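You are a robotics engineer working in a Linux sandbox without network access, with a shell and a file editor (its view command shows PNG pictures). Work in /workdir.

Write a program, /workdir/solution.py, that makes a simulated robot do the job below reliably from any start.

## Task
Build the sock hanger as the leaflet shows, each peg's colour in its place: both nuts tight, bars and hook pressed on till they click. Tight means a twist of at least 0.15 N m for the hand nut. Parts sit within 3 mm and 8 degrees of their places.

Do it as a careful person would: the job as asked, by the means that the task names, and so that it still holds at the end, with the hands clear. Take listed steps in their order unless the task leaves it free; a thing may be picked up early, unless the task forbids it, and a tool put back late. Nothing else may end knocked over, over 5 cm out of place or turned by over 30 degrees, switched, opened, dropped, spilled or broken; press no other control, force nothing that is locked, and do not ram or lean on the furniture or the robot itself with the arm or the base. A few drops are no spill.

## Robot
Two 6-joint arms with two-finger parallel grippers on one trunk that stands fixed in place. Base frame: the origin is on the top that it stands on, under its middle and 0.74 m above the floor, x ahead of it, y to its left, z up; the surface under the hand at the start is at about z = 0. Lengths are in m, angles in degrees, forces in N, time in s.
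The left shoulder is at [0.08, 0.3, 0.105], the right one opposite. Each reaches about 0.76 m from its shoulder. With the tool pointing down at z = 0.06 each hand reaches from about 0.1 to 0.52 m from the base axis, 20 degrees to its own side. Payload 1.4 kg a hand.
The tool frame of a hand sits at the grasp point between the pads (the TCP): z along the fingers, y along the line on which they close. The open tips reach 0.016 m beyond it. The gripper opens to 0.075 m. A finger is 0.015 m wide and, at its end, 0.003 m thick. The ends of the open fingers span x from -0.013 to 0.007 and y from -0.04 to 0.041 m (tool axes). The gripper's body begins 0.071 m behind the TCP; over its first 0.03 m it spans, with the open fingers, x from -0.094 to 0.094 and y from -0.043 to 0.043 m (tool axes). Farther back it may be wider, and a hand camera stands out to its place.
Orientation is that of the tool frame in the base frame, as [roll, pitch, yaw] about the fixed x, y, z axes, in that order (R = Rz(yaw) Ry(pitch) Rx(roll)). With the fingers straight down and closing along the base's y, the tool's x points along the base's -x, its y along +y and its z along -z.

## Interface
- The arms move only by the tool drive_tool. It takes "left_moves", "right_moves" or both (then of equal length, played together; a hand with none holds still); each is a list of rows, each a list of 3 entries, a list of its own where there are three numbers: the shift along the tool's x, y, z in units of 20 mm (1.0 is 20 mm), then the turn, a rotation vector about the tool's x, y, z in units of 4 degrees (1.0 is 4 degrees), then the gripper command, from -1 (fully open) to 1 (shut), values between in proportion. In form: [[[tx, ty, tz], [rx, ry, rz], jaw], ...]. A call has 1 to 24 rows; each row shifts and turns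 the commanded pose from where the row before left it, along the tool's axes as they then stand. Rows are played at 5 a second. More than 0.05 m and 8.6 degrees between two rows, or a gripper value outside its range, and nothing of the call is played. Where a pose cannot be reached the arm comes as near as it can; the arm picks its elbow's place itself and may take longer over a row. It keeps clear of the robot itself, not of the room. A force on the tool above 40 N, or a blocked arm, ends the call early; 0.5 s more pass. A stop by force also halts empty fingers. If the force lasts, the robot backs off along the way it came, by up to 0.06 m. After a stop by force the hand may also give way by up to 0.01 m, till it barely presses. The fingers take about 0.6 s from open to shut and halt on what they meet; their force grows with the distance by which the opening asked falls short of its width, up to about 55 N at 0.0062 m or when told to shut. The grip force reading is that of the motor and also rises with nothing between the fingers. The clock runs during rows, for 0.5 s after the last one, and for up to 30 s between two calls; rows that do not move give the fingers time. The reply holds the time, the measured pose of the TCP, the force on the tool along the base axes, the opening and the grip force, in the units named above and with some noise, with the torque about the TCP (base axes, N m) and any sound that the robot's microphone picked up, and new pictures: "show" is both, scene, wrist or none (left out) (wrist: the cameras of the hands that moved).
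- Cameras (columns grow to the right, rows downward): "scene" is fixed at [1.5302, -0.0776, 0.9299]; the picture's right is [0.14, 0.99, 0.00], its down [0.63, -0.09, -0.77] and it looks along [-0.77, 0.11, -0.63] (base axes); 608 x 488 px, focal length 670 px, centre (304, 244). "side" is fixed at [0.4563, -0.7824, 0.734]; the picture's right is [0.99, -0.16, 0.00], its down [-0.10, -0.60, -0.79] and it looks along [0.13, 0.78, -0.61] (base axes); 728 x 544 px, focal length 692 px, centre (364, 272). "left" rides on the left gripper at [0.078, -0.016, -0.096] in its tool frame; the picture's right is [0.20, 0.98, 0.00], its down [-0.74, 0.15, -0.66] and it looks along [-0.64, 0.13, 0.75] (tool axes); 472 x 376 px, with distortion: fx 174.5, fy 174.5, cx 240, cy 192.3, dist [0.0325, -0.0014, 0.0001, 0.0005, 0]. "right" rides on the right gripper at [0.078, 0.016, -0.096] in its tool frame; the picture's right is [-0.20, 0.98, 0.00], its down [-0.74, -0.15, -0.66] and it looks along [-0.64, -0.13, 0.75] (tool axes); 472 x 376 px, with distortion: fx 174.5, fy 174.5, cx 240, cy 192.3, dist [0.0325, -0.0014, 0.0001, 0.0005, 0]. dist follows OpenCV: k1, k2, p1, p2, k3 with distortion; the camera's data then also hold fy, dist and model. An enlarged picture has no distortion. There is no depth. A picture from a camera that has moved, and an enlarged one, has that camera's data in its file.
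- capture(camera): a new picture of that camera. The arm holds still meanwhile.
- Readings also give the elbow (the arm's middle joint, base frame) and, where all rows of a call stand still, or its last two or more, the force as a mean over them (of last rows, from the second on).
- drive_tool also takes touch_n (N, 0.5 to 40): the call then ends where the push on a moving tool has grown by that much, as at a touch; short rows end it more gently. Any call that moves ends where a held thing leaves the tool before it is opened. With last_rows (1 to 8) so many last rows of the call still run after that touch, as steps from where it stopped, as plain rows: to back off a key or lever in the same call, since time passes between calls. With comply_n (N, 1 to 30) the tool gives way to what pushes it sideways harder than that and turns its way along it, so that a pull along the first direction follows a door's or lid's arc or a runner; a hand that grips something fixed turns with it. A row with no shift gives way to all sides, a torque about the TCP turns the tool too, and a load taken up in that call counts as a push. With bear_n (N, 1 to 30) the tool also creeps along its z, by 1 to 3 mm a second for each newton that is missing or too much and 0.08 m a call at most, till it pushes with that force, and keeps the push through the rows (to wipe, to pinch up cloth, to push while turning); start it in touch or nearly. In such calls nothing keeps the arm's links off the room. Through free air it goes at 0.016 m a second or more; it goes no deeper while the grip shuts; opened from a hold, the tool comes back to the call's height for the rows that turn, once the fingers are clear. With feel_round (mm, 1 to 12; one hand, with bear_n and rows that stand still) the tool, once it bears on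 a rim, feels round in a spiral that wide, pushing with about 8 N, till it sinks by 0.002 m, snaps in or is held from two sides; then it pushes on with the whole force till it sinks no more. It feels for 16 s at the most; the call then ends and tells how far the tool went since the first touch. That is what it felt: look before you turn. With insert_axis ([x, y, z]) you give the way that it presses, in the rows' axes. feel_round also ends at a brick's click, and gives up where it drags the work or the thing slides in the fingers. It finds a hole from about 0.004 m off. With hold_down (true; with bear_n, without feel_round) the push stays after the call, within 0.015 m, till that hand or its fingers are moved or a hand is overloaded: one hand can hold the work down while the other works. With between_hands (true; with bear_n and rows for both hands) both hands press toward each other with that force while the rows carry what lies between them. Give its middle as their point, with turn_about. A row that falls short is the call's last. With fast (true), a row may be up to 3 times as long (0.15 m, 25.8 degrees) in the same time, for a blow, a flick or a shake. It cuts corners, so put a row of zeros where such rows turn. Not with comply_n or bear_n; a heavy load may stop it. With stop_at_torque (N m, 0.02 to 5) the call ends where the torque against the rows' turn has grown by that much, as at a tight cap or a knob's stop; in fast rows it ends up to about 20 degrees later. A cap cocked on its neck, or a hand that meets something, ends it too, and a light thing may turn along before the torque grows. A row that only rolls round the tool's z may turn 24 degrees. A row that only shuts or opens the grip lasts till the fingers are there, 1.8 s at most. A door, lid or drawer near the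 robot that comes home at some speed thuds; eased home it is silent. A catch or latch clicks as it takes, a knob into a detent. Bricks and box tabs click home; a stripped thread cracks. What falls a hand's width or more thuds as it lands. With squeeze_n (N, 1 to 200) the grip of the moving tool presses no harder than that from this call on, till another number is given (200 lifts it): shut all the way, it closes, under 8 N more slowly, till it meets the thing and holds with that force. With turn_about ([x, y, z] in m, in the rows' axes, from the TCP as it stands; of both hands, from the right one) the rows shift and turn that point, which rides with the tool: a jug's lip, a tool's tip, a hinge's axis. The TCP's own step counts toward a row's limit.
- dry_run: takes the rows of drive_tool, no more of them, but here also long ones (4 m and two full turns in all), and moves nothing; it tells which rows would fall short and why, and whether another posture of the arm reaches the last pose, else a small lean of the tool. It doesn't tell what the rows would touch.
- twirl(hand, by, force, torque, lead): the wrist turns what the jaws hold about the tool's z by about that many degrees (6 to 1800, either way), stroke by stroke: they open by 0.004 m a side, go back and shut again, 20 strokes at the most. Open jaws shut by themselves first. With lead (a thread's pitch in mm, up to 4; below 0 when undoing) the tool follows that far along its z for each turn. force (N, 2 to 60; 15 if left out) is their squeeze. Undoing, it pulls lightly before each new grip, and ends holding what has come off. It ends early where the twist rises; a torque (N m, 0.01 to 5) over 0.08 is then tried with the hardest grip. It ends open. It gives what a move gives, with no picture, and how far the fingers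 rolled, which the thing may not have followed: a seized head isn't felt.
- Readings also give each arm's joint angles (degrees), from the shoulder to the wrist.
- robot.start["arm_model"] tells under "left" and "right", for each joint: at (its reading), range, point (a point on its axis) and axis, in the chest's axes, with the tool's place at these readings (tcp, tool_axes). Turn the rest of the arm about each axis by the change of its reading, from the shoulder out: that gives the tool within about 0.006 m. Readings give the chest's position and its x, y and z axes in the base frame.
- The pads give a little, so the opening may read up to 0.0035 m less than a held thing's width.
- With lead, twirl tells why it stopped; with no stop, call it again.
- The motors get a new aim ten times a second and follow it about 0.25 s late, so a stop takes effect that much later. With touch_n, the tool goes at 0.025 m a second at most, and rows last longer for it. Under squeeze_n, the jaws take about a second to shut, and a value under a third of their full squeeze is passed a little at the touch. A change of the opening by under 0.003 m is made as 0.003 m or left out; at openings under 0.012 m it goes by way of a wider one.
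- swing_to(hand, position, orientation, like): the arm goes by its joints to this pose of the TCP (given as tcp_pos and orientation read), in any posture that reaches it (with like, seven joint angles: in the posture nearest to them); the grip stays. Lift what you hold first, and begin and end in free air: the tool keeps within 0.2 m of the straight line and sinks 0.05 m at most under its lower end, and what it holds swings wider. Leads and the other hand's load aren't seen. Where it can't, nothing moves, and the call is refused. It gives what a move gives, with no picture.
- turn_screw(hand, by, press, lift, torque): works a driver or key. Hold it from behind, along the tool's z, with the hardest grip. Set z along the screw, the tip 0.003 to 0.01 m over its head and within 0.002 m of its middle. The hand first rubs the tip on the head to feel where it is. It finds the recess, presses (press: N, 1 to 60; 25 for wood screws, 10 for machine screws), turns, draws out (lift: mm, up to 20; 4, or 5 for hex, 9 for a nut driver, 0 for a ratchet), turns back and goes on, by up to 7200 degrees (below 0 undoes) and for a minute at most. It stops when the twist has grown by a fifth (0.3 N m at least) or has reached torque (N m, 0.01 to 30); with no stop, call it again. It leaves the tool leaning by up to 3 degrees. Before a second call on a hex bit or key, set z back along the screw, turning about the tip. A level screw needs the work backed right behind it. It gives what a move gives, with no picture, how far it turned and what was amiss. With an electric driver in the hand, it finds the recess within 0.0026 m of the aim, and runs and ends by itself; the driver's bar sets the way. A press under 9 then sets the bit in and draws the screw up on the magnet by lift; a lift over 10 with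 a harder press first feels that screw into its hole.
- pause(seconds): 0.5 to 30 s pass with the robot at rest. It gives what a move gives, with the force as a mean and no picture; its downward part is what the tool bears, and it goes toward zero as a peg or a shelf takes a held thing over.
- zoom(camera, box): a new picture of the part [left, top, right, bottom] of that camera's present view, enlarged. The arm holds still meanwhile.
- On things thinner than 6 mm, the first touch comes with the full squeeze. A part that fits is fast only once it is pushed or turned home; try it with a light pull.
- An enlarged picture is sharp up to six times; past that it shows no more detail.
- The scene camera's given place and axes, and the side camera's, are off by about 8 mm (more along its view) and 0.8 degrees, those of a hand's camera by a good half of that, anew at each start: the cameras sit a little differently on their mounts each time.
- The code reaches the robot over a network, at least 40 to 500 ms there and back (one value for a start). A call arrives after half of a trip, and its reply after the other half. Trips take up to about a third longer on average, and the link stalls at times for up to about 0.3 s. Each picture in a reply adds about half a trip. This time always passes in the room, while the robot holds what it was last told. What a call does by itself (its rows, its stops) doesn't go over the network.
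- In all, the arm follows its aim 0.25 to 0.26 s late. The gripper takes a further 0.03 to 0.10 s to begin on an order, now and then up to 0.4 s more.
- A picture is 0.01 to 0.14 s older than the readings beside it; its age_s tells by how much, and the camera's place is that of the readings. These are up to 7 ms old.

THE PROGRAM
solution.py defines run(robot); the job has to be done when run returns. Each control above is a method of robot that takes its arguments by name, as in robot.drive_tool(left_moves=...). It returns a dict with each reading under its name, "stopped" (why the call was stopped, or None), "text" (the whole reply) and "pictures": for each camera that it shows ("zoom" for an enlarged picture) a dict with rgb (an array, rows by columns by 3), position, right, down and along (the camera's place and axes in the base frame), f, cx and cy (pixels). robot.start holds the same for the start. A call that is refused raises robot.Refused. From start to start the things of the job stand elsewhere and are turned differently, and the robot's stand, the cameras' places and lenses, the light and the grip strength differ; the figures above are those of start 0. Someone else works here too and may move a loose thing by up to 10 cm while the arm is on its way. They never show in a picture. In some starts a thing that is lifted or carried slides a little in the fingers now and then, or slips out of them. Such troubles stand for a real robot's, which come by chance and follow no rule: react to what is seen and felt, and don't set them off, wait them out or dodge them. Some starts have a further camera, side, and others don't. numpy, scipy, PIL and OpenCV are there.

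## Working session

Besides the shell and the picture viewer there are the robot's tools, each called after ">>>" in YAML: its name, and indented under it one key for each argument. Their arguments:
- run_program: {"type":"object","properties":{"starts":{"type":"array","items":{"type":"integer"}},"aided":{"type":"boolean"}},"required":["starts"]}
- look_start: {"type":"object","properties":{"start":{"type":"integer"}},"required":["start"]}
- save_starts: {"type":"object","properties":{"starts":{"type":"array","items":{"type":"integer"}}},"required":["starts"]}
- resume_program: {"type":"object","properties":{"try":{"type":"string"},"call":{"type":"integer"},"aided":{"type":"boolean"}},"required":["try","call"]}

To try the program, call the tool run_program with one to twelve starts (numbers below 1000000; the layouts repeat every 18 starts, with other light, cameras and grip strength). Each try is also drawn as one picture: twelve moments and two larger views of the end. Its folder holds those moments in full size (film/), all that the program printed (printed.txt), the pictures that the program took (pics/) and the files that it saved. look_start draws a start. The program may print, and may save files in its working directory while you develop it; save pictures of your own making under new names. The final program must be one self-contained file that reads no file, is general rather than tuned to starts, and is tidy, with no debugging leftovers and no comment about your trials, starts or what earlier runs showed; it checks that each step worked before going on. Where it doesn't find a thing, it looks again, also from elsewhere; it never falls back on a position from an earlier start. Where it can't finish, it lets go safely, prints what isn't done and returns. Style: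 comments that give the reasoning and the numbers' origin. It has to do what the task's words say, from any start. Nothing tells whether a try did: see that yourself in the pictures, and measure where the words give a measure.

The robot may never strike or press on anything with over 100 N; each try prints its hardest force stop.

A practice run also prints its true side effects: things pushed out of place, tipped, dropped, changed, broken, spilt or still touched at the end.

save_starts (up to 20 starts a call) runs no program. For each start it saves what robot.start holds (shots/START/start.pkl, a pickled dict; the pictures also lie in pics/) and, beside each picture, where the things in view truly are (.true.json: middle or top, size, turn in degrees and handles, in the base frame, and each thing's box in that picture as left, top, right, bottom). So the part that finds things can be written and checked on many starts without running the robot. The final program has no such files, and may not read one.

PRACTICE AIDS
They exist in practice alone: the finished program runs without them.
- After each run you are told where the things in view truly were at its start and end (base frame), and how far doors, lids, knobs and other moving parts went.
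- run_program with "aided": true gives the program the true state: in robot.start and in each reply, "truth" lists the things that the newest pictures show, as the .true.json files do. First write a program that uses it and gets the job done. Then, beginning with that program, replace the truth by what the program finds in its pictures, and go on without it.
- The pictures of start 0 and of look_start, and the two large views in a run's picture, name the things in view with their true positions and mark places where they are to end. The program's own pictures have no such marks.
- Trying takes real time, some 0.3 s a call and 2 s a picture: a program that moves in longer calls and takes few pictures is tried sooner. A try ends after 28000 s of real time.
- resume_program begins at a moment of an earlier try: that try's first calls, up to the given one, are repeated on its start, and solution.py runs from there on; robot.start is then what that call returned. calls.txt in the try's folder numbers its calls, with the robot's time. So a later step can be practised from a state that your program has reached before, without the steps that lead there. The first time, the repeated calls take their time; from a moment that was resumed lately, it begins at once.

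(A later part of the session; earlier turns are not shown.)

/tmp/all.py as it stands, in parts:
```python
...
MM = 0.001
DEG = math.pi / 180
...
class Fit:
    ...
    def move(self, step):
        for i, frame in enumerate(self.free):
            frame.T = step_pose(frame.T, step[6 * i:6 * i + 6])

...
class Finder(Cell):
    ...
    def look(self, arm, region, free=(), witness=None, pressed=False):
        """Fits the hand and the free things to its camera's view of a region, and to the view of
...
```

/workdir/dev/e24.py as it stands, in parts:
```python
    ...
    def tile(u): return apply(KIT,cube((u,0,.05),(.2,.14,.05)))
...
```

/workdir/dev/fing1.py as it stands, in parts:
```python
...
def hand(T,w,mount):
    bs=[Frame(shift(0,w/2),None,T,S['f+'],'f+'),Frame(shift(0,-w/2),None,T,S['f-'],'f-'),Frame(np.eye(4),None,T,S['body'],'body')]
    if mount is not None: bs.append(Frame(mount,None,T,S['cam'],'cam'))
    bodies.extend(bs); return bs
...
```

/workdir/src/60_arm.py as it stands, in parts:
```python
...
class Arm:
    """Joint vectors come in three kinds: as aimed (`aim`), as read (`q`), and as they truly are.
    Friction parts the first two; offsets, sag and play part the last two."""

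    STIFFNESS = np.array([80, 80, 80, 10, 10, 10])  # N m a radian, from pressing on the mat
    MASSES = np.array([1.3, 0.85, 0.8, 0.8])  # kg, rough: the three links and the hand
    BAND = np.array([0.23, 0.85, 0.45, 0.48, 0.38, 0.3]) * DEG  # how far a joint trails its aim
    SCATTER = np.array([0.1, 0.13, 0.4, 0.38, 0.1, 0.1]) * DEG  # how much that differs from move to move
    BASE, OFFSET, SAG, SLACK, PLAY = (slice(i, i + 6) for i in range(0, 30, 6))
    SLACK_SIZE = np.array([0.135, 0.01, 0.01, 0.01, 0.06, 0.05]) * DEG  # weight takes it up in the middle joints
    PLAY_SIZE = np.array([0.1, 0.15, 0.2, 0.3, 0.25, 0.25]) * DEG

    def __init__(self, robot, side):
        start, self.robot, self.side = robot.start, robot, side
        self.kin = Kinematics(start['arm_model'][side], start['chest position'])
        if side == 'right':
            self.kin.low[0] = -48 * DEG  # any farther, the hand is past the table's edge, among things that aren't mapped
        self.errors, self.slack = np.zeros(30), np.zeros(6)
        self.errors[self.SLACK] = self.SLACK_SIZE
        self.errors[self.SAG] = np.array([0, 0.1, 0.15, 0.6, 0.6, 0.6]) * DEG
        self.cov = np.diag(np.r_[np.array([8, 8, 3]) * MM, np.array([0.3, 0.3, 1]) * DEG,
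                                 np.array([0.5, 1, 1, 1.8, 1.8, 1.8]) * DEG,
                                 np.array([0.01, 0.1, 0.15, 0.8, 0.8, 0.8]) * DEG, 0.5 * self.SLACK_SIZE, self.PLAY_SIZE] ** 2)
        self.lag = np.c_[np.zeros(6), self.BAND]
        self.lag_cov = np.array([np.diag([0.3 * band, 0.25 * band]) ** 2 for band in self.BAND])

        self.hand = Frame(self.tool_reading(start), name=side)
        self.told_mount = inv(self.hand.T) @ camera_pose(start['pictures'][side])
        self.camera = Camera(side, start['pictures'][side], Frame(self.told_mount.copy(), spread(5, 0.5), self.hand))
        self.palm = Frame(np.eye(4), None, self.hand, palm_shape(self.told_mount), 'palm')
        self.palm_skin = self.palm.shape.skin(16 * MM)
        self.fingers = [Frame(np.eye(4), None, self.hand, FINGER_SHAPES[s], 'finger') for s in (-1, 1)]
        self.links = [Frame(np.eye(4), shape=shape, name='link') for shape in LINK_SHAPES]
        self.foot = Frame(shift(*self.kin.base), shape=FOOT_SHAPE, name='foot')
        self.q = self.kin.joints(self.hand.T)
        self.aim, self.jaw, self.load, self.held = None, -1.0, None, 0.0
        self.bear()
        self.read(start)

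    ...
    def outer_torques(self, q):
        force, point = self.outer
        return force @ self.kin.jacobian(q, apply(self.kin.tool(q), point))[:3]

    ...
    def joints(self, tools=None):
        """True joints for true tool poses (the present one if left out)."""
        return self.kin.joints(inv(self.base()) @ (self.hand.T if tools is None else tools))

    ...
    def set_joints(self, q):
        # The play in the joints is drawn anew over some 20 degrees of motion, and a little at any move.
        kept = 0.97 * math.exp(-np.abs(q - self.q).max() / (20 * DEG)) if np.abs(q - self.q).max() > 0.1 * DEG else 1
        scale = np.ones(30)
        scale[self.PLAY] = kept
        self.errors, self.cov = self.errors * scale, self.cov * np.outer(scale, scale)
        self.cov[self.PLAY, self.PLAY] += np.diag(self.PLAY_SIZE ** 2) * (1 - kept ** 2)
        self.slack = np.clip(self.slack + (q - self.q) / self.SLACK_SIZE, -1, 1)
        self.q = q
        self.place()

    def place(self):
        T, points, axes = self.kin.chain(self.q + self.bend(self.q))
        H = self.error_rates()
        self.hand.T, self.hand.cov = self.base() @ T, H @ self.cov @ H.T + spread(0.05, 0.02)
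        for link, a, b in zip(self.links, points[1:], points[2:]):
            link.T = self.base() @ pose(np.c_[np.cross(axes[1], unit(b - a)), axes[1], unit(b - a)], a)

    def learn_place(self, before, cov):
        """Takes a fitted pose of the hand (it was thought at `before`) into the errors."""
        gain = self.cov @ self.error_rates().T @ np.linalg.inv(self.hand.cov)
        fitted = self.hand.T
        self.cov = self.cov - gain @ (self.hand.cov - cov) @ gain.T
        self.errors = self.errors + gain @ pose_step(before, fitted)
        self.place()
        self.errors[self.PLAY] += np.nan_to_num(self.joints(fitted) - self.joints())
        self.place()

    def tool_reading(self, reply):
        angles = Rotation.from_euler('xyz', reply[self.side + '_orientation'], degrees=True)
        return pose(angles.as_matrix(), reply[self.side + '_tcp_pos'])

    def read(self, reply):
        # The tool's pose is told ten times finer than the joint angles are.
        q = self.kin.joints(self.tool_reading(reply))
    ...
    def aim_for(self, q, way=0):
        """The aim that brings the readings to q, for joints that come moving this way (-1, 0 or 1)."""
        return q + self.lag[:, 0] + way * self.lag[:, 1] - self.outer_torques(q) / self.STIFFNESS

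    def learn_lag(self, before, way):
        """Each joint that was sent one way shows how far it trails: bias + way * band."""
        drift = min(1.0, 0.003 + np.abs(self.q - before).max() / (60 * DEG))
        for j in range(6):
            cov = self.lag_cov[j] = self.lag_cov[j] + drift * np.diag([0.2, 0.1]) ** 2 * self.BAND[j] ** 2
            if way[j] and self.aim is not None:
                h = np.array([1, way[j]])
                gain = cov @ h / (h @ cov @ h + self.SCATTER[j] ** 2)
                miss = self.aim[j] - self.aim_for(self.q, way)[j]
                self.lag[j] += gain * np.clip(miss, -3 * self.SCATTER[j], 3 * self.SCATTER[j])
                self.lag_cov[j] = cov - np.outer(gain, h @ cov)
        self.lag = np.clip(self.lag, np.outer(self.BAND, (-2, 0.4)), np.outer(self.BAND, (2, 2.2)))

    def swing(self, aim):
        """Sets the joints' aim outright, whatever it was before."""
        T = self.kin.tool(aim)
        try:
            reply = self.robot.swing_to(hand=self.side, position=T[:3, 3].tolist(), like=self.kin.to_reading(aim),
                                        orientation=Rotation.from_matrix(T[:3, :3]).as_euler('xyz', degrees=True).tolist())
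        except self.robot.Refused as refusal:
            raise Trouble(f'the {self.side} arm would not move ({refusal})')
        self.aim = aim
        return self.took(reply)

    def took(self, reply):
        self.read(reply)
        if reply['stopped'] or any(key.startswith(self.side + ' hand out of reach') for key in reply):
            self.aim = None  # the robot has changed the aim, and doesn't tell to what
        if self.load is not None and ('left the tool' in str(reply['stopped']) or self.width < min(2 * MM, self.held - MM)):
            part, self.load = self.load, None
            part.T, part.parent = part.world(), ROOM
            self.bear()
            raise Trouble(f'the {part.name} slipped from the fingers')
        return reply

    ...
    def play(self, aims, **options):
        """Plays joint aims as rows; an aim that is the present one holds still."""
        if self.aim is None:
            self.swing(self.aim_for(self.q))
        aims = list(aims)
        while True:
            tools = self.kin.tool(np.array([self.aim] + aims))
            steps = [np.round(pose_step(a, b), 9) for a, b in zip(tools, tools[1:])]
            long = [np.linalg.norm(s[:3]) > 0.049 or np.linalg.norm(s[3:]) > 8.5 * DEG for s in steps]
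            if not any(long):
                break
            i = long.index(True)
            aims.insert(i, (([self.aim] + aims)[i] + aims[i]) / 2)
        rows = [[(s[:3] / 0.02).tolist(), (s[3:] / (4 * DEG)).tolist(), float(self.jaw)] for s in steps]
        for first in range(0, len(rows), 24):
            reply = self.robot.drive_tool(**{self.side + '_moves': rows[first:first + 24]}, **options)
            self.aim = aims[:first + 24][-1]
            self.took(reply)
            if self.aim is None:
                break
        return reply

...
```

```bash
cd /workdir; cat src/85_job.py; cat dev/hooks.py dev/e28.py dev/e26.py dev/build.sh
```

```text
# ---------------------------------------------------------------- the job

def stations(base, goals, entry=0, drops=(0,)):
    """Ends for a part. Letting it go higher up (mm), to slide down the rest, is a last resort."""
    return [Station(base, goal, entry * MM, drop * MM, drop / 7) for goal in goals for drop in drops]


ANY_TURN = range(0, 360, 20)


class Job(Handling):
    def refit_tray(self):
        """The tray slides a little under side loads."""
        self.tray.cov = spread((4, 4, 0.01), (0.01, 0.01, 1))
        region = apply(self.tray.T, cube((0, 0, 0.06), (0.3, 0.12, 0.06)))
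        before = self.tray.T
        Fit([self.snap(camera, region) for camera in self.fixed], self.kit(), self.scene(), [self.tray]).solve()
        say('tray', pose_step(before, self.tray.T) * MMD)

    # --- the leaflet

    def see_leaflet(self, arm, doubt):
        leaflet = self.leaflet
        leaflet.cov = doubt
        region = cube(apply(leaflet.world(), leaflet.shape.middle), (0.23, 0.23, 0.16))
        views = [self.snap(camera, region) for camera in self.fixed]
        if arm.load is None:
            fit = self.fit(views + [self.snap(arm.camera, region)], [leaflet], self.things)
        else:
            fit = Fit(views, [leaflet], self.scene(), [leaflet]).solve()
        say('leaflet', pose_step(KIT, leaflet.world()) * MMD)
        if not fit.shows(leaflet, 0.55):
            fit.undo()
            return False
        if arm.load is None:
            fit.keep()
        return True

    def carry_leaflet(self, arm, hold, goal):
        leaflet = self.leaflet
        self.travel(arm, leaflet.T @ hold.hover, hold.opening)
        if not self.see_leaflet(arm, standing(5, 1)):
            raise Trouble('the leaflet is not where it was')
        start = leaflet.T
        arm.slide(start @ hold.reach)
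        arm.settle(start @ hold.reach, tries=2)
        arm.set_jaws(0, 200)
        self.attach(arm, leaflet, hold)
        arm.bear(-2.75 * UP, apply(leaflet.T, (0, -0.085, 0.08)))  # its weight, at its centre of mass
        arm.slide(self.carrying(arm, shift(z=0.03) @ start), 0.3, free=False)
        self.see_leaflet(arm, spread(8, 3)) or self.see_leaflet(arm, spread(20, 8))
        self.travel(arm, shift(z=0.06) @ goal @ hold.T, pace=0.6, room=0.025, lean=18 * DEG)
        self.see_leaflet(arm, spread(8, 3)) or self.see_leaflet(arm, spread(20, 8))
        arm.slide(self.carrying(arm, shift(z=0.02) @ goal), 0.3)
        arm.slide(self.carrying(arm, shift(z=-0.002) @ goal), 0.2, free=False)
        arm.bear()
        arm.nudge(self.carrying(arm, goal), free=False)
        self.detach(arm, ROOM)
        arm.set_jaws(hold.opening)
        leaflet.T = goal.copy()
        arm.slide(goal @ hold.hover)
        if not self.see_leaflet(arm, standing(6, 2)):
            raise Trouble('the leaflet is not where it was left')
        return start

    def move_leaflet(self, goals):
        """Returns where the leaflet stood."""
        arm, first = self.arms[0], self.leaflet.T
        ends = [Station(ROOM, goal, 0.045, cost=2 * rank) for rank, goal in enumerate(goals)]
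        self.rest(self.other(arm))
        for attempt in range(4):
            way = self.plan([self.leaflet], ends, [arm], HOLDS['leaflet'])
            if len(way) == 1:
                break
            try:
                self.carry_leaflet(arm, way[3], way[4].goal)
            except Trouble as trouble:
                print(trouble)
                say('TROUBLE', trouble)
                self.put_down(arm)
                self.things.remove(self.leaflet)
                T = self.find_leaflet()
                self.leaflet = self.add('leaflet', self.leaflet.T if T is None else T)
            miss = pose_step(way[4].goal, self.leaflet.T)
            if np.linalg.norm(miss[:2]) < 0.02 and abs(miss[5]) < 6 * DEG:
                return first
        raise Trouble('the leaflet could not be moved')

    def put_down(self, arm):
        """Lowers whatever the hand holds till it touches, and lets go."""
        if arm.load is not None:
            lowest = apply(arm.load.world(), SKINS[arm.load.name])[:, 2].min()
            with contextlib.suppress(Trouble):
                arm.slide(shift(z=-lowest) @ arm.hand.T, 0.3, free=False, touch_n=6)
        if arm.load is not None:
            self.detach(arm, ROOM)
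        self.back_off(arm, 0.04)

    # --- the steps

    def read_leaflet(self):
        for camera in self.fixed:
            self.colours = self.read_colours(camera)
            if self.colours:
                return
        raise Trouble('the leaflet can\'t be read')

    def park_leaflet(self):
        """The leaflet stands between the right arm and the tray, so it waits beside the left arm."""
        self.leaflet_home = self.move_leaflet([pose(rot_z(a * DEG), apply(self.arms[0].base(), (x, y, 0)) * (1, 1, 0)) @ shift(y=0.085) for a, x, y in ((11, 0.152, 0.568), (15, 0.15, 0.575))])

    def return_leaflet(self):
        """If it stood very askew, at the end of the arm's reach, it is set back a little straighter."""
        straighter = pose(rot_z(-0.5 * yaw_of(inv(self.tray.T) @ self.leaflet_home)))
        self.move_leaflet([self.leaflet_home, self.leaflet_home @ shift(y=-0.09) @ straighter @ shift(y=0.09)])

    def set_out_nuts(self):
        """Once the bars are on, an arm gets at a nut only in the gap between the inner bars, on its own side."""
        nuts = self.named('nut', self.tray)
        for x, y in ((20, 100), (0, -100)):
            nut = min(nuts, key=lambda nut: np.hypot(*(nut.T[:2, 3] / MM - (x, y))))
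            nuts.remove(nut)
            if np.hypot(*(nut.T[:2, 3] / MM - (x, y))) > 15:
                self.bring([nut], stations(self.tray, places(x, y, MAT_TOP, ANY_TURN)))

    def put_bars(self):
        clues = []
        for x in (-0.02, 0.2):
            clues += self.hand_clues(self.arms[1:], apply(self.tray.T, (x, 0, 0.05)), 0.13, clues)
        self.bars = [self.bring(self.named('bar', self.tray), stations(self.spine, places(x, 0, 0), TENON_HEIGHT, [3]))
                     for x in (-TENONS[1], -TENONS[0], TENONS[0], TENONS[1])]

    def press_home(self, team):
        for attempt in range(3):
            try:
                self.press(team)
                self.refit_tray()
                for arm, part in team.items():
                    part.T[2, 3] = (COLUMN_TOP * MM if part.name == 'hook' else 0) if part in self.fast else part.T[2, 3]
                    part.T[:3, :3] = rot_z(round(yaw_of(part.T) / math.pi) * math.pi)
                    self.check(arm, part)
            except Trouble as trouble:
                print(trouble)
                say('TROUBLE', trouble)
            if self.fast.issuperset(team.values()):
                return
        raise Trouble('no click was heard')

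    def press_bars(self):
        """The spine would tip in its cradle if an outer bar were pressed alone."""
        left, right = self.arms
        for team in ({right: self.bars[3], left: self.bars[0]}, {right: self.bars[2]}, {right: self.bars[1]}):
            self.press_home(team)

    def put_post(self):
        self.bring(self.named('post', self.tray), stations(self.spine, places(0, 0, 0), STUD_HEIGHT, [1]))

    def put_nut(self, side):
        def stud():
            return shift(*apply(self.spine.world(), (side * STUD * MM, 0, 0)))

        stroke, arm = max(((self.stroke(arm, stud()[:3, 3]), arm) for arm in self.arms), key=lambda pair: len(pair[0]))
        if len(stroke) < 8:
            raise Trouble('neither arm can turn the nut')
        ends = stations(self.spine, places(side * STUD, 0, PLATE, ANY_TURN), STUD_HEIGHT - PLATE, [10])
        nut = self.bring(self.named('nut', self.tray), ends)
        to_go, stops, squeeze = (nut.T[2, 3] / MM - PLATE - 0.3) * 2 * math.pi, '', 40  # the pitch is 1 mm
        self.rest(self.other(arm))
        self.travel(arm, shift(z=0.025) @ stud() @ stroke[0], NUT_OPENING)
        for count in range(int(10 * 360 / (3 * len(stroke)))):
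            if count % 5 == 0 or stops:
                nut.cov, self.spine.cov = spread((0.3, 0.3, 1), 0.3), spine_doubt()
                self.look(arm, cube(nut.world()[:3, 3], 0.06), [nut, self.spine]).keep()
                say('nut', nut.T[:3, 3] * 1e3, round(to_go / DEG))
            if to_go > 0:
                turned, _ = self.turn(arm, stud() @ stroke, 15, 1.25)
            else:
                turned, stopped = self.turn(arm, stud() @ stroke, squeeze, 0.8, stop_at_torque=0.3)
                stops += 'x' if stopped else '-'
                squeeze += 5 * (to_go < -200 * DEG and not stopped)
                if stops.endswith('xx') or stops.count('x') == 3:
                    self.fast.add(nut)
                    break
            to_go -= turned
            nut.T[2, 3] = max(PLATE * MM, nut.T[2, 3] - turned / (2 * math.pi) * MM)
        arm.slide(shift(z=0.025) @ stud() @ stroke[0])
        self.refit_tray()
        if nut not in self.fast:
            raise Trouble('the nut did not get tight')

    def put_pegs(self, group):
        for x, y in EYES[group]:
            base, goals = self.spine, places(x, 0, 0)
            if y:
                base = min(self.bars, key=lambda bar: abs(bar.T[0, 3] - x * MM))
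                goals = places(0, y * np.sign(base.T[0, 0]), BEAM)
            self.bring(self.named(self.colours[group], self.tray), stations(base, goals, PEG_LENGTH, (4, 11, 18, 25)))

    def put_hook(self):
        ends = stations(self.spine, places(0, 0, COLUMN_TOP, [0]), POST_TOP - COLUMN_TOP, [5])
        self.press_home({self.arms[0]: self.bring(self.named('hook', self.tray), ends)})

    def finish(self):
        for arm in self.arms:
            self.rest(arm)

    def steps(self):
        return [('ready', self.survey), ('read', self.read_leaflet), ('parked', self.park_leaflet), ('staged', self.set_out_nuts), ('loose', self.put_bars),
                ('bars', self.press_bars), ('post', self.put_post), ('nut1', lambda: self.put_nut(1)), ('nut2', lambda: self.put_nut(-1)),
                ('blue', lambda: self.put_pegs(0)), ('yellow', lambda: self.put_pegs(1)),
                ('red', lambda: self.put_pegs(2)), ('back', self.return_leaflet),
                ('hook', self.put_hook), ('end', self.finish)]


# ================= DEV HOOKS =================
import pickle,time,traceback
np.set_printoptions(precision=2,suppress=True,linewidth=190)
LOG=[]; FITS=[]; MMD=np.array([1e3]*3+[1/DEG]*3)
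KIT=pose(rot_z(-45*DEG),(0.5165,-0.0075,0))
def at(u,v,z,a=0): return KIT@pose(rot_z(a*DEG),np.array([u,v,z])*MM)
def kp(u,v,z,heading,tilt,roll=0): return KIT@pose(pointing(heading*DEG,tilt*DEG,roll*DEG),np.array([u,v,z])*MM)
class Spy:
    me=None
    def __init__(s,robot): s.r=robot; s.start=robot.start; s.Refused=robot.Refused; s.n=0; s.t=robot.start.get('time',0); s.note={}; Spy.me=s; s.cell=None
    def __getattr__(s,name):
        if name.startswith('__'): raise AttributeError(name)
        f=getattr(s.r,name)
        def g(**kw):
            r=f(**kw); s.n+=1; s.t=r.get('time',s.t)
            rec={k:v for k,v in r.items() if k!='pictures'}
            rec['pictures']={c:{k:v for k,v in p.items() if k!='rgb'} for c,p in (r.get('pictures') or {}).items()}
            for p in (r.get('pictures') or {}).values(): p['call']=s.n
            LOG.append((s.n,name,kw,rec,dict(s.note,wall=time.time())))
            if r.get('stopped'): say('STOPPED',name,r['stopped'])
            extra=[k for k in r if k not in KNOWN and name!='zoom']
            extra=[k for k in extra if not k.startswith('stop')]
            if extra: say('EXTRA',{k:r[k] for k in extra})
            return r
        return g
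    def save(s):
        pickle.dump(({k:v for k,v in s.start.items() if k!='pictures'},LOG,FITS),open('log.pkl','wb'))
KNOWN={'stopped','text','time','pictures','chest position','chest axes','truth'}|{h+'_'+k for h in('left','right') for k in('tcp_pos','orientation','wrist_force','wrist_torque','grip_width','grasp_force','joint angles','elbow','mean force')}|{h+" joints allow a turn about the tool's z of" for h in('left','right')}
LINES=[]
def say(*a):
    LINES.append(f'[{Spy.me.n} {Spy.me.t:.0f}s] '+' '.join(str(x) for x in a))
_vinit=View.__init__
def _vi(self,picture,eye):
    _vinit(self,picture,eye); self.call=picture.get('call',0); self.pic={k:v for k,v in picture.items() if k!='rgb'}
View.__init__=_vi
_solve=Fit.solve
def _fs(self,search=True):
    t=time.process_time(); _solve(self,search)
    FITS.append(dict(n=Spy.me.n,views=[(v.call,v.pic,v.eye.world()) for v in self.views],bodies=[(b.name,b.world(),b in self.bodies,b in self.free) for b in self.scene],
        sup={(v.call,self.scene.index(b)):(float(h.mean()) if len(h) else 0,len(h)) for (v,b),h in self.matched.items()},free=[(f.name,f.world(),np.sqrt(np.diag(self.cov_of(f)))) for f in self.free],strayed=self.strayed(),
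        arms={a.side:(a.q.copy(),a.hand.T.copy(),a.camera.frame.T.copy(),a.width) for a in Spy.me.cell.arms} if Spy.me.cell else {},cpu=time.process_time()-t,note=dict(Spy.me.note)))
    st=self.strayed().reshape(-1,6)*MMD
    say('fit',len(FITS)-1,'%.2f/%d'%self.support(),' '.join(f'{f.name or "cam"}:{np.linalg.norm(x[:3]):.1f},{np.linalg.norm(x[3:]):.1f}'+('(%.2f/%d)'%self.support(f) if f.shape is not None else '') for f,x in zip(self.free,st)),'cpu%.1f'%FITS[-1]['cpu'])
    return self
Fit.solve=_fs
def guarded(fn,tail=25):
    def run(robot):
        rb=Spy(robot)
        try: fn(rb)
        except Exception: say(traceback.format_exc()[-900:])
        finally:
            rb.save(); open('trace.txt','w').write('\n'.join(LINES)+'\n'); print('\n'.join(LINES[-tail:] if tail else [l for l in LINES if '] fit ' not in l][-12:]))
    return run
ROW=[['blue','yellow','yellow','blue','blue'],['yellow','red','blue','yellow','red']]
def known_survey(rb):
    c=TOP()(rb); rb.cell=c
    c.tray=c.add('tray',KIT.copy()); c.spine=c.add('spine',at(0,0,88))
    for i in range(4): c.add('bar',at(222.7+41*i,0,20))
    for r in (0,1):
        for i in range(5): c.add(ROW[r][i],at(RACK_ROWS[r],46*(i-2),76))
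    c.add('nut',at(30,100,8)); c.add('nut',at(-30,100,8)); c.add('post',at(-335.3,55,8,90)); c.add('hook',at(-335.2,-85,8))
    for t in c.things[1:]: t.T=inv(KIT)@t.T; t.parent=c.tray
    V=[View(rb.start['pictures'][k.name],k.frame) for k in c.fixed]; refs=list(c.things)
    c.leaflet=L=c.add('leaflet',at(-74,-173,0)); L.cov=spread((12,8,.01),(.01,.01,5))
    for v in V: c.fit([v],[],refs).keep()
    best=None
    for a in (-8,-4,0,4,8):
        for u in (-60,-75,-90):
            L.T=at(u,-175,0,a); L.cov=spread((6,6,.01),(.01,.01,2)); f=Fit(V,[L],c.scene(),[L]); _solve(f); s=f.support()[0]
            if best is None or s>best[0]: best=(s,L.T)
    L.T=best[1]; say('leaflet',round(best[0],2),pose_step(KIT,L.T)*MMD)
    return c
def who(c,a,q,w,load=None):
    S=c.scene(); g0=c.gaps(a,q[None],w,ignore=S,load=load,reach=.03).min(); out={'own':round(g0*1e3,1)} if g0<.0299 else {}
    for b in S:
        g=c.gaps(a,q[None],w,ignore=[x for x in S if x is not b],load=load,reach=.03).min()
        if g<g0-1e-6: out[b.name+str(S.index(b))]=round(g*1e3,1)
    return {k:float(v) for k,v in out.items()}
_route=Cell.route
def _rt(self,arm,goal,opening,*a):
    t=time.process_time()
    try: return _route(self,arm,goal,opening,*a)
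    except Trouble:
        for q in (arm.joints(),goal): say('noroute',q/DEG,who(self,arm,q,opening,arm.load))
        raise
    finally:
        if time.process_time()-t>2: say('route cpu %.1f'%(time.process_time()-t))
Cell.route=_rt
import io,base64,zlib
def _shared():
    d={'shape:'+k:v for k,v in SHAPES.items()}; d.update({'fs%d'%k:v for k,v in FINGER_SHAPES.items()}); d.update({'ls%d'%k:v for k,v in enumerate(LINK_SHAPES)})
    d.update(foot=FOOT_SHAPE,trunk=TRUNK_SHAPE,robot=Spy.me,room=ROOM,unknown=UNKNOWN_SHAPE); d.update({'cls:'+k:v for k,v in globals().items() if isinstance(v,type) and v.__module__==Cell.__module__}); return d
def checkpoint(c,name):
    ids={id(v):k for k,v in _shared().items()}
    class P(pickle.Pickler):
        def persistent_id(s,o): return ids.get(id(o))
    f=io.BytesIO(); P(f,4).dump((Spy.me.n,c)); open(f'cp_{name}.pkl','wb').write(zlib.compress(f.getvalue())); say('checkpoint',name)
def restore(rb):
    sh=_shared()
    class U(pickle.Unpickler):
        def persistent_load(s,k): return sh[k]
    rb.n,c=U(io.BytesIO(zlib.decompress(base64.b64decode(CHECKPOINT)))).load(); rb.cell=c
    for a in c.arms:
        if len(a.errors)==24:
            C=np.diag(np.r_[np.zeros(18),(.5*a.SLACK_SIZE)**2,np.zeros(6)]); ix=np.r_[0:18,24:30]; C[np.ix_(ix,ix)]=a.cov; a.cov=C; a.errors=np.r_[a.errors[:18],a.SLACK_SIZE,a.errors[18:]]; a.slack=np.zeros(6)
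    c.__class__=TOP()
    for t in c.things[1:]:
        if t.parent is None: t.parent=ROOM
    c.tray.parent=ROOM; c.arms[1].kin.low[0]=-48*DEG
    if not hasattr(c,'fast'): c.fast=set(); c.colours=COLOURS
    for a in c.arms: a.held=getattr(a,'held',0)
    if type(rb.r).__name__=='Mock': rb.r.adopt(c)
    return c
def TOP(): return globals().get('Job') or Handling
def names(c,n): return [t for t in c.things if t.name==n]
def truth(rb,name):
    for e in LOG[::-1]:
        if 'truth' in e[3]: return [t for t in e[3]['truth'] if name in str(t.get('name'))]

def tilt(T): return round(math.degrees(math.acos(-T[2,2]))),round(math.degrees(math.atan2(T[1,2],T[0,2]))),(apply(T,(.006,0,.016))*1e3).round()

def stages(c,first=None,last=None,skip=()):
    S=c.steps(); N=[n for n,f in S]
    for n,f in S[N.index(first) if first else 0:N.index(last)+1 if last else None]:
        if n not in skip: t=time.process_time(); f(); checkpoint(c,n); say('cpu',round(time.process_time()-t))
def main(rb):
    c=Job(rb); rb.cell=c
    stages(c)
run=guarded(main,2)
def main(rb):
    c=restore(rb); stages(c,'back')
run=guarded(main,0)
#!/bin/bash
# build.sh [experiment.py [checkpoint.pkl]]
cd /workdir
if [ -n "$1" ]; then cat src/*.py dev/hooks.py "$1" > solution.py; else cat src/*.py > solution.py; fi
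if [ -n "$2" ]; then echo "CHECKPOINT='$(base64 -w0 $2)'" >> solution.py; fi
```

```bash
cd /workdir; cp -r src dev/src_038
cat dev/pecks.py | head -30; python3 dev/pecks.py 038 | cut -c1-220; grep -n "plan\|grip\|fit " runs/038_start4/trace.txt | tail -22 | cut -c1-200
```

```text
"""pecks.py RUN : pecks per placement"""
import sys,glob,re,collections
out=collections.defaultdict(list)
for d in sorted(glob.glob(f'/workdir/runs/{sys.argv[1]}_start*'),key=lambda d:int(d.split('start')[-1])):
    row=[]; cur=None
    for l in open(d+'/trace.txt'):
        m=re.search(r'\] plan (\w+) .*?\(\'(\w)',l)
        if m:
            cur=[m[1][:3]+m[2].upper(),0]; row.append(cur)
        if '  peck' in l: cur[1]+=1
        if 'TROUBLE' in l and cur: cur[0]+='!'
    print(d.split('start')[-1],' '.join(f'{a}{b}' for a,b in row if b or '!' in a))
0 
1 barR3 barR1 barR1
2 barR2 barR1 barR1 barR1 posL1 nutR2 nutL1 bluL1 bluR1 bluR1 bluL1 yelR1 yelR1 yelR1 yelR1 redR3 redR1 hooL1
3 barR1 barR1 barR7 barR7 posL1 nutR2 nutL1 bluR1 bluR1 bluR1 bluL2 yelR1 yelR1 yelR1 yelR1 redR!0 redR1 redL1 hooL1
4 barR4 barR1 barR1 barR1 posL1 nutR1 nutL7 bluR4 bluR!0
5 barR!0 barR!0 barR!0 barR!0 barR!0 barR!0 barR!0 barR!0 barR!0 barR!0
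6 barR1 barR1 barR1 barR1 posL2 nutR1 nutL1 bluR1 bluR1 bluR1 bluL1 yelR!1
8 barR1 barR1 barR1 barR1 posL1 nutR1 nutL!16 nutL6
9 barR2 barR4 barR1 barR!0 barR!17 barR!17 barR!17 barR!17 barR!17 barR!17 barR!17 barR!17
10 barR12 barR1 barR2 barR!16
11 barR1 barR1 barR1 barR1 barL!0 posL1 nutR1 nutL1 bluL1 bluR1 bluR1 bluL1 yelR1 yelR2 yelR1 yelR1 redR1 redL1 hooL1
14 leaL!0 leaL!0
717:[697 1091s] fit 441 0.31/64 blue:3.9,2.6(0.31/64) cpu0.0
718:[697 1091s] fit 442 0.22/97 blue:5.0,0.8(0.22/97) cpu0.0
719:[697 1091s] fit 443 0.29/58 blue:6.7,1.7(0.29/58) cpu0.0
720:[697 1091s] fit 444 0.32/71 blue:6.8,0.3(0.32/71) cpu0.0
721:[697 1091s] fit 445 0.45/80 blue:9.5,23.5(0.45/80) cpu0.0
722:[697 1091s] fit 446 0.40/48 blue:1.5,28.3(0.40/48) cpu0.0
723:[697 1091s] fit 447 0.32/60 blue:1.5,6.7(0.32/60) cpu0.0
724:[697 1091s] fit 448 0.48/82 blue:5.5,13.7(0.48/82) cpu0.0
725:[697 1091s] fit 449 0.36/283 blue:6.0,0.1(0.36/283) cpu0.1
726:[697 1091s] fit 450 0.36/269 blue:8.2,3.5(0.36/269) cpu0.1
727:[697 1091s] fit 451 0.29/268 blue:7.5,2.1(0.29/268) cpu0.1
728:[697 1091s] fit 452 0.21/277 blue:3.3,12.1(0.21/277) cpu0.1
729:[697 1091s] fit 453 0.26/271 blue:1.6,12.5(0.26/271) cpu0.1
730:[697 1091s] fit 454 0.21/277 blue:2.9,20.5(0.21/277) cpu0.1
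731:[697 1091s] fit 455 0.21/282 blue:7.6,5.1(0.21/282) cpu0.1
732:[697 1091s] fit 456 0.22/282 blue:5.5,8.6(0.22/282) cpu0.1
733:[697 1091s] fit 457 0.22/280 blue:5.0,12.1(0.22/280) cpu0.1
734:[697 1091s] fit 458 0.57/70 blue:1.3,1.5(0.57/70) cpu0.0
735:[697 1091s] fit 459 0.63/70 blue:0.5,3.6(0.63/70) cpu0.0
736:[697 1091s] fit 460 0.43/161 blue:9.4,27.1(0.43/161) cpu0.1
737:[697 1091s] fit 461 0.46/245 blue:3.3,12.3(0.46/245) cpu0.1
738:[697 1091s] fit 462 0.32/165 blue:9.6,37.8(0.32/165) cpu0.1
```

```bash
cd /workdir; cat dev/calls.py dev/replay.py dev/off.py dev/mock.py dev/e25.py
```

```text
"""calls.py RUN lo hi : the moves of a logged run"""
import sys,pickle,glob,numpy as np
np.set_printoptions(precision=1,suppress=True,linewidth=200)
S,LOG,F=pickle.load(open(glob.glob(f'/workdir/runs/{sys.argv[1]}')[0]+'/log.pkl','rb'))
c,s=np.cos(-np.pi/4),np.sin(-np.pi/4); R=np.array([[c,-s,0],[s,c,0],[0,0,1]])
for n,name,kw,r,note in LOG:
    if int(sys.argv[2])<=n<=int(sys.argv[3]):
        if name=='zoom': print(n,'zoom',kw['camera']); continue
        h=kw.get('hand') or ('left' if 'left_moves' in kw else 'right')
        print(n,name[:5],h[0],len(kw.get(h+'_moves',[])),'t%.0f'%r['time'],(np.array(r[h+'_tcp_pos'])-(.5165,-.0075,0))@R*1e3,np.array(r[h+'_joint angles'])[[0,1,3,4,5,6]],'F',np.array(r[h+'_wrist_force'])@R,'w%.1f'%(r[h+'_grip_width']*1e3),(r['stopped'] or '')[:50],r.get('heard',''),[k+str(r[k])[:60] for k in r if 'reach' in k] or '')
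"""Replays a logged run offline: calls get the logged replies, whatever their arguments."""
import sys,os,glob,json,pickle
os.chdir('/workdir')
exec(compile(''.join(open(f).read() for f in sorted(glob.glob('src/*.py'))+['dev/hooks.py']),'/tmp/all.py','exec'))
open('/tmp/all.py','w').write(''.join(open(f).read() for f in sorted(glob.glob('src/*.py'))+['dev/hooks.py']))
sys.path.insert(0,'/workdir/dev')
from montage import montage
class End(BaseException): pass
def rgb(f): return cv2.imread(f)[:,:,::-1].copy()
class Replay:
    class Refused(Exception): pass
    def __init__(s,d,upto=10**9):
        s.d=d=d if '/' in d else 'runs/'+d; S,s.log,s.fits=pickle.load(open(d+'/log.pkl','rb')); s.i=0; s.upto=upto
        S['pictures']={os.path.basename(f)[4:-4]:dict(json.load(open(f[:-4]+'.json')),rgb=rgb(f)) for f in glob.glob(d+'/pics/000_*.png')}
        s.start=S
        fs=sorted(glob.glob(d+'/pics/*_zoom.png'),key=lambda f:int(os.path.basename(f).split('_')[0])); ns=[e[0] for e in s.log if e[1]=='zoom']
        s.files=dict(zip(ns,fs[len(fs)-len(ns):]))
    def seek(s,n): s.i=[e[0] for e in s.log].index(n+1)
    def __getattr__(s,name):
        if name.startswith('__'): raise AttributeError(name)
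        def g(**kw):
            if s.i>=len(s.log) or s.log[s.i][0]>s.upto: raise End('end of log')
            n,nm,k,r,note=s.log[s.i]
            if nm!=name or k.get('camera')!=kw.get('camera'): raise End(f'diverged at {n}: logged {nm} {k.get("camera")}, asked {name} {kw.get("camera")}')
            s.i+=1; r=dict(r)
            if nm=='zoom': r['pictures']={'zoom':dict(r['pictures']['zoom'],rgb=rgb(s.files[n]))}
            return r
        return g
def replay(d,cpname=None,upto=10**9):
    global CHECKPOINT
    LINES.clear(); LOG.clear(); FITS.clear()
    r=Replay(d,upto); rb=Spy(r)
    if cpname:
        CHECKPOINT=base64.b64encode(open(cpname if '/' in cpname else f'{r.d}/cp_{cpname}.pkl','rb').read()); c=restore(rb)
        if rb.n<r.log[-1][0]: r.seek(rb.n)
    else: c=Job(rb); rb.cell=c
    return c
def checkpoint(c,name): pass
def overlay(view,bodies,scene,scale=1,spacing=3):
    im=cv2.resize(view.rgb[:,:,::-1].copy(),None,fx=scale,fy=scale,interpolation=cv2.INTER_CUBIC)
    scene=[b for b in scene if view.shows(b)]
    for b in bodies:
        if not view.shows(b): continue
        o=Outline(view,b,scene,spacing/scale)
        for (u,v),pl in zip(o.start,o.plain):
            im[min(int((v+.5)*scale),im.shape[0]-1),min(int((u+.5)*scale),im.shape[1]-1)]=(0,255,0) if pl else (255,0,255)
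    return im
def put(a,q,w=None):
    q=a.joints(q) if np.ndim(q)==2 else q
    a.q=a.reading_for(q); a.q=a.reading_for(q); a.place()
    if w is not None:
        a.width=w
        for f,s in zip(a.fingers,(-1,1)): f.T=shift(y=s*w/2)
import sys,os,pickle,zlib,io
os.chdir('/workdir')
src=open('solution.py').read(); exec(compile(src,'solution.py','exec'))
class R0:
    class Refused(Exception): pass
    start=pickle.load(open('/workdir/shots/2/start.pkl','rb'))
rb=Spy(R0())
def cp(f):
    global CHECKPOINT
    CHECKPOINT=base64.b64encode(open(f,'rb').read()); return restore(rb)
def put(a,q,w=None):
    q=a.joints(q) if np.ndim(q)==2 else q
    a.q=a.reading_for(q); a.q=a.reading_for(q); a.place()
    if w is not None:
        a.width=w
        for f,s in zip(a.fingers,(-1,1)): f.T=shift(y=s*w/2)
"""Kinematic stand-in for the robot: catches Python errors and joint limits before a real run."""
import pickle,sys,os,numpy as np,time
src=open('solution.py').read(); G={}; exec(compile(src,'solution.py','exec'),G); globals().update({k:v for k,v in G.items() if not k.startswith('__')})
class Mock:
    class Refused(Exception): pass
    def __init__(s,n=1):
        s.start=pickle.load(open(f'shots/{n}/start.pkl','rb')); s.t=0; s.n=0; s.pics=0; s.w={'left':.075,'right':.075}
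        s.T={h:pose(Rotation.from_euler('xyz',s.start[h+'_orientation'],degrees=True).as_matrix(),s.start[h+'_tcp_pos']) for h in ('left','right')}
        s.K={h:Kinematics(s.start['arm_model'][h],s.start['chest position']) for h in s.T}
        s.mount={h:inv(s.T[h])@camera_pose(s.start['pictures'][h]) for h in s.T}
        s.q={h:s.K[h].joints(s.T[h]) for h in s.T}
    def adopt(s,c):
        for a in c.arms: s.q[a.side]=a.q.copy(); s.T[a.side]=a.kin.tool(a.q if a.aim is None else a.aim); s.w[a.side]=a.width
    def track(s,h):
        c=s.K[h].joints(s.T[h]); assert np.all(np.isfinite(c)); s.q[h]=np.clip(s.q[h],c-Arm.BAND,c+Arm.BAND)
    def reply(s,show=()):
        r={k:v for k,v in s.start.items() if k not in('pictures','arm_model')}; r['time']=s.t; s.n+=1; r['pictures']={}; R={}; r['text']=''; r.update({'heard':'snap'} if any(a.outer[0][2]>9 for a in getattr(Spy.me.cell,'arms',[])) else {})
        for h in s.T:
            R[h]=T=s.K[h].tool(s.q[h]); r[h+'_grip_width']=s.w[h]
            r[h+'_tcp_pos']=T[:3,3].tolist(); r[h+'_orientation']=Rotation.from_matrix(T[:3,:3]).as_euler('xyz',degrees=True).tolist(); r[h+'_joint angles']=s.K[h].to_reading(s.q[h])
        for c in show:
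            p=dict(s.start['pictures'][c]); s.pics+=1; p['rgb']=p['rgb']*0+100
            if c in s.T:
                E=R[c]@s.mount[c]; p.update(position=E[:3,3],right=E[:3,0],down=E[:3,1],along=E[:3,2])
            r['pictures'][c]=p
        return r
    def drive_tool(s,left_moves=None,right_moves=None,show=None,**kw):
        for h,rows in (('left',left_moves),('right',right_moves)):
            if rows is None: continue
            assert 1<=len(rows)<=24
            k=3 if kw.get('fast') else 1
            for t,w,j in rows:
                assert np.linalg.norm(t)*.02<=.05*k and np.linalg.norm(w)*4<=8.6*k and -1<=j<=1,(t,w,j)
                s.T[h]=step_pose(s.T[h],np.r_[np.array(t)*.02,np.array(w)*4*DEG]); assert s.K[h].margin(s.K[h].joints(s.T[h]))>-.2; s.track(h); s.w[h]=(1-j)/2*.075
            n=len(rows); c=Spy.me.cell
            if c is not None:
                a=c.arms[h=='right']; P=apply(a.hand.T,np.c_[np.full(200,.003),np.linspace(-.02,.02,200),np.full(200,.007)])
                for t in c.things:
                    if t.name not in('tray','spine'):
                        i=np.nonzero(t.shape.gap(apply(inv(t.world()),P))<.006)[0]
                        if len(i): s.w[h]=max(s.w[h],getattr(c,'expect',0) -(.0017 if t.name!='leaflet' else 0))
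        s.t+=.2*n+.7; return s.reply([h for h,m in (('left',left_moves),('right',right_moves)) if m] if show=='wrist' else ())
    def swing_to(s,hand,position,orientation,like=None):
        s.T[hand]=pose(Rotation.from_euler('xyz',orientation,degrees=True).as_matrix(),position); s.t+=1; s.track(hand); return s.reply()
    def pause(s,seconds): s.t+=seconds; return s.reply()
    def capture(s,camera): return s.reply([camera])
    def zoom(s,camera,box):
        r=s.reply([camera]); s.t+=.2; return {'stopped':None,'text':'','pictures':{'zoom':r['pictures'][camera]}}
_g=Handling.grip
def _grip(self,arm,part,hold,*a,**k):
    self.expect=hold.width; return _g(self,arm,part,hold,*a,**k)
Handling.grip=_grip
_t=Handling.turn
def _turn(self,arm,tools,sq,pace,**k):
    self.expect=.022; t,s=_t(self,arm,tools,sq,pace,**k); return t,bool(k)
Handling.turn=_turn
_ml=Job.move_leaflet
def _mv(self,*a): self.expect=.003; return _ml(self,*a)
Job.move_leaflet=_mv
# blank pictures: fits change nothing and claim success
_real=Fit.search
Fit.search=lambda self,scale:(_real(self,scale) if self.views[0].rgb.std()>1 else 0)
_sup=Fit.support
Fit.support=lambda self,body=None,view=None:(_sup(self,body,view) if self.views[0].rgb.std()>1 else (1.,200))
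m=Mock(int(sys.argv[1]) if len(sys.argv)>1 else 1); os.chdir('/tmp'); t0=time.time(); run(m); print('mock ok: calls',m.n,'pictures',m.pics,'time',round(m.t),'cpu',round(time.time()-t0,1))
def main(rb):
    c=known_survey(rb); c.colours=COLOURS
    left,right=c.arms
    left.slide(shift(z=0.04) @ left.hand.T); right.slide(shift(0, -0.01, 0.03) @ right.hand.T); c.rest(right)
    stages(c,'parked')
run=guarded(main,0)
```

```bash
cd /workdir; for s in 4 6 2 11; do echo == $s; grep -n "plan \(blue\|yellow\|red\)\|  grip\|TROUBLE" runs/038_start$s/trace.txt | tail -n +9 | grep -A1 "plan.*right" | cut -c1-190 | grep plan | sed 's/.*\[\([0-9]*\) [0-9]*s\] plan/\1/' | head -12; done; n=$(grep "  grip" runs/038_start4/trace.txt | tail -1 | sed 's/\[\([0-9]*\) .*/\1/'); python3 dev/calls.py 038_start4 $((n-2)) $((n+4));  n=$(grep "  grip" runs/038_start6/trace.txt | tail -1 | sed 's/\[\([0-9]*\) .*/\1/'); python3 dev/calls.py 038_start6 $((n-2)) $((n+4))
```

```text
== 4
631 blue 6.9 162 [('right', [-228.0, -92.0, 76.0], (71, 89)), ('right', [134.0, 81.0, 109.0], (72, 90))]
673 blue 7.9 56 [('right', [135.0, 84.0, 100.0], (78, 89)), ('right', [135.0, 81.0, 108.0], (74, 91))]
== 6
632 blue 6.2 130 [('right', [-228.0, -92.0, 76.0], (71, 89)), ('right', [135.0, 81.0, 107.0], (71, 89))]
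654 blue 3.2 127 [('right', [-272.0, 0.0, 76.0], (47, 89)), ('right', [134.0, -82.0, 105.0], (47, 90))]
675 blue 3.2 274 [('right', [-228.0, 46.0, 76.0], (50, 89)), ('right', [-135.0, -85.0, 97.0], (57, 89))]
719 yellow 4.8 169 [('right', [-272.0, -92.0, 76.0], (71, 89)), ('right', [81.0, 82.0, 105.0], (71, 89))]
== 2
618 blue 3.0 126 [('right', [-228.0, -92.0, 76.0], (41, 88)), ('right', [134.0, -82.0, 106.0], (41, 89))]
640 blue 3.2 258 [('right', [-228.0, 46.0, 76.0], (50, 88)), ('right', [-135.0, -81.0, 106.0], (50, 88))]
688 yellow 6.8 318 [('right', [-272.0, -92.0, 76.0], (59, 88)), ('right', [81.0, 81.0, 126.0], (59, 89))]
710 yellow 2.9 171 [('right', [-228.0, -46.0, 76.0], (38, 88)), ('right', [79.0, -82.0, 106.0], (38, 89))]
731 yellow 3.0 249 [('right', [-228.0, 0.0, 76.0], (41, 88)), ('right', [-81.0, -83.0, 106.0], (41, 86))]
753 yellow 4.6 252 [('right', [-272.0, 46.0, 76.0], (50, 88)), ('right', [-79.0, 82.0, 106.0], (50, 86))]
775 red 3.5 70 [('right', [-272.0, -46.0, 76.0], (56, 88)), ('right', [170.0, -1.0, 92.0], (57, 88))]
808 red 4.6 323 [('right', [-272.0, 92.0, 76.0], (59, 88)), ('right', [-171.0, -2.0, 92.0], (59, 89))]
== 11
689 blue 3.0 135 [('right', [-228.0, -92.0, 76.0], (41, 89)), ('right', [135.0, -81.0, 107.0], (41, 90))]
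712 blue 3.2 261 [('right', [-228.0, 46.0, 76.0], (50, 89)), ('right', [-136.0, -85.0, 97.0], (57, 90))]
755 yellow 5.8 285 [('right', [-272.0, -92.0, 76.0], (56, 89)), ('right', [79.0, 82.0, 121.0], (56, 89))]
777 yellow 2.9 169 [('right', [-228.0, -46.0, 76.0], (38, 89)), ('right', [79.0, -82.0, 105.0], (38, 89))]
804 yellow 3.0 246 [('right', [-228.0, 0.0, 76.0], (41, 89)), ('right', [-80.0, -82.0, 106.0], (41, 89))]
826 yellow 4.4 242 [('right', [-272.0, 46.0, 76.0], (50, 89)), ('right', [-81.0, 82.0, 106.0], (50, 89))]
847 red 3.4 71 [('right', [-272.0, -46.0, 76.0], (56, 89)), ('right', [169.0, 0.0, 92.0], (56, 89))]
681 swing r 0 t1053 [133.9  65.5 116.2] [ 16.5  41.9  81.6 -18.7  66.7  -1.5] F [-0.5 -6.9  6.6] w27.9   
682 swing r 0 t1054 [133.9  65.5 116.2] [ 16.5  41.9  81.6 -18.7  66.7  -1.5] F [-0.1 -6.2  5.1] w27.9   
683 swing r 0 t1055 [134.   65.4 116.2] [ 16.5  41.9  81.6 -18.7  66.7  -1.5] F [ 0.4 -5.3  6.9] w27.9   
684 drive r 1 t1056 [134.1  65.4 116.1] [ 16.5  41.9  81.6 -18.7  66.7  -1.5] F [-0.  -5.9  6.8] w0.0   
685 drive r 1 t1057 [134.1  65.6 116.1] [ 16.5  41.9  81.6 -18.7  66.7  -1.5] F [-0.2 -5.6  6.7] w27.9   
686 drive r 3 t1058 [137.   56.9 142.5] [ 15.7  38.6  81.5 -15.9  66.   -1.5] F [ 0.8  2.1 -1.9] w27.9   
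687 zoom scene
723 drive r 3 t1148 [-275.3 -103.5  101.1] [ 76.6   7.8 130.8 -26.3 125.6  15.3] F [-0.5 -0.9  2.8] w28.1   
724 zoom right
725 swing r 0 t1150 [-279.  -103.2   96.6] [ 77.    8.8 131.1 -27.8 125.6  14.6] F [-0.5  1.5  1. ] w28.1   
726 drive r 1 t1151 [-279.6 -103.4   96.4] [ 77.1   8.9 131.1 -27.9 125.7  14.5] F [ 1.3 -0.2  2.7] w12.2   
727 drive r 5 t1152 [-273.7 -117.7  110. ] [ 76.6   4.4 124.6  -7.7 123.2  14.4] F [  2.5   3.1 -14.2] w12.4   
728 drive r 16 t1156 [ 79.5  68.3 201.7] [22.1 34.4 70.7  3.5 69.9 -6. ] F [-1.  -2.1  1.3] w12.2   
729 zoom right
```

```bash
cd /workdir; python3 - <<'E'
import re
p='src/60_arm.py'; s=open(p).read()
def rep(a,b):
    global s
    assert s.count(a)==1,(a,s.count(a)); s=s.replace(a,b)
rep('''    BAND = np.array([0.23, 0.85, 0.45, 0.48, 0.38, 0.3]) * DEG  # how far a joint trails its aim
''','''    # How far a joint's aim is ahead of it, when it comes to rest going back and going forth.
    LAG = np.array([[-0.25, -1.3, -0.7, -0.64, -0.37, -0.25], [0.25, 0.75, 0.42, 0.22, 0.31, 0.25]]) * DEG
    BAND = (LAG[1] - LAG[0]) / 2
''')
rep('''    PLAY_SIZE = np.array([0.1, 0.15, 0.2, 0.3, 0.25, 0.25]) * DEG
''','''    PLAY_SIZE = np.array([0.1, 0.15, 0.2, 0.3, 0.25, 0.25]) * DEG
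    # Before any look, the hand is known to some millimetres and some degrees.
    FIRST_COV = np.diag(np.r_[np.array([8, 8, 3]) * MM, np.array([0.3, 0.3, 1]) * DEG,
                              np.array([0.5, 1, 1, 1.8, 1.8, 1.8]) * DEG,
                              np.array([0.01, 0.1, 0.15, 0.8, 0.8, 0.8]) * DEG, 0.5 * SLACK_SIZE, PLAY_SIZE] ** 2)
''')
rep('''        self.cov = np.diag(np.r_[np.array([8, 8, 3]) * MM, np.array([0.3, 0.3, 1]) * DEG,
                                 np.array([0.5, 1, 1, 1.8, 1.8, 1.8]) * DEG,
                                 np.array([0.01, 0.1, 0.15, 0.8, 0.8, 0.8]) * DEG, 0.5 * self.SLACK_SIZE, self.PLAY_SIZE] ** 2)
        self.lag = np.c_[np.zeros(6), self.BAND]
        self.lag_cov = np.array([np.diag([0.3 * band, 0.25 * band]) ** 2 for band in self.BAND])
''','''        self.cov, self.lag, self.lag_var = self.FIRST_COV.copy(), self.LAG.copy(), np.tile(0.3 * self.BAND, (2, 1)) ** 2
''')
rep('''        self.q = self.kin.joints(self.hand.T)
''','''        self.q = self.seen_at = self.kin.joints(self.hand.T)
        self.strayed = 0.0
''')
rep('''        # The play in the joints is drawn anew over some 20 degrees of motion, and a little at any move.
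        kept = 0.97 * math.exp(-np.abs(q - self.q).max() / (20 * DEG)) if np.abs(q - self.q).max() > 0.1 * DEG else 1
        scale = np.ones(30)
        scale[self.PLAY] = kept
        self.errors, self.cov = self.errors * scale, self.cov * np.outer(scale, scale)
        self.cov[self.PLAY, self.PLAY] += np.diag(self.PLAY_SIZE ** 2) * (1 - kept ** 2)
''','''        # What the other errors leave over holds for some 20 degrees round the posture of the last look.
        strayed = max(self.strayed, np.abs(q - self.seen_at).max())
        scale = np.ones(30)
        scale[self.PLAY] = kept = math.exp((self.strayed - strayed) / (20 * DEG))
        moved = np.abs(q - self.q).max() > 0.1 * DEG
        self.errors, self.cov, self.strayed = self.errors * scale, self.cov * np.outer(scale, scale), strayed
        self.cov[self.PLAY, self.PLAY] += np.diag(self.PLAY_SIZE ** 2) * (1 - kept ** 2 + 0.04 * moved)
''')
rep('''        self.errors[self.PLAY] += np.nan_to_num(self.joints(fitted) - self.joints())
        self.place()
''','''        self.errors[self.PLAY] += np.nan_to_num(self.joints(fitted) - self.joints())
        self.seen_at, self.strayed = self.q, 0.0
        self.place()

    def doubt(self):
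        """Opens the errors to a new estimate, as a look has not borne the old one out."""
        self.cov = self.cov + self.FIRST_COV
        self.place()
''')
rep('''        return q + self.lag[:, 0] + way * self.lag[:, 1] - self.outer_torques(q) / self.STIFFNESS
''','''        back, forth = self.lag
        return q + (back + forth + way * (forth - back)) / 2 - self.outer_torques(q) / self.STIFFNESS
''')
a=s.index('    def learn_lag'); b=s.index('    def swing(')
s=s[:a]+'''    def learn_lag(self, before, way):
        """Each joint that was sent one way shows how far it trails that way (a Kalman filter for each)."""
        self.lag_var += min(1.0, 0.003 + np.abs(self.q - before).max() / (60 * DEG)) * (0.15 * self.BAND) ** 2
        if self.aim is not None:
            gain = self.lag_var / (self.lag_var + self.SCATTER ** 2) * (np.array([[-1], [1]]) == way)
            miss = np.clip(self.aim - self.aim_for(self.q, way), -3 * self.SCATTER, 3 * self.SCATTER)
            self.lag = np.clip(self.lag + gain * miss, self.LAG - self.BAND, self.LAG + self.BAND)
            self.lag_var *= 1 - gain

'''+s[b:]
rep('''    def took(self, reply):''','''    def regain_aim(self):
        """Rows start from the aim, so a lost one is set anew; if that is refused, it is close to the readings."""
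        if self.aim is None:
            with contextlib.suppress(Trouble):
                self.swing(self.aim_for(self.q))
        if self.aim is None:
            self.aim = self.aim_for(self.q)

    def took(self, reply):''')
rep('''        if self.aim is None:
            self.swing(self.aim_for(self.q))
        aims = list(aims)''','''        self.regain_aim()
        aims = list(aims)''')
rep('''        if self.aim is None:
            self.swing(self.aim_for(self.q))
        return self.play([self.aim]''','''        self.regain_aim()
        return self.play([self.aim]''')
open(p,'w').write(s)
E
```

```text
(no output)
```

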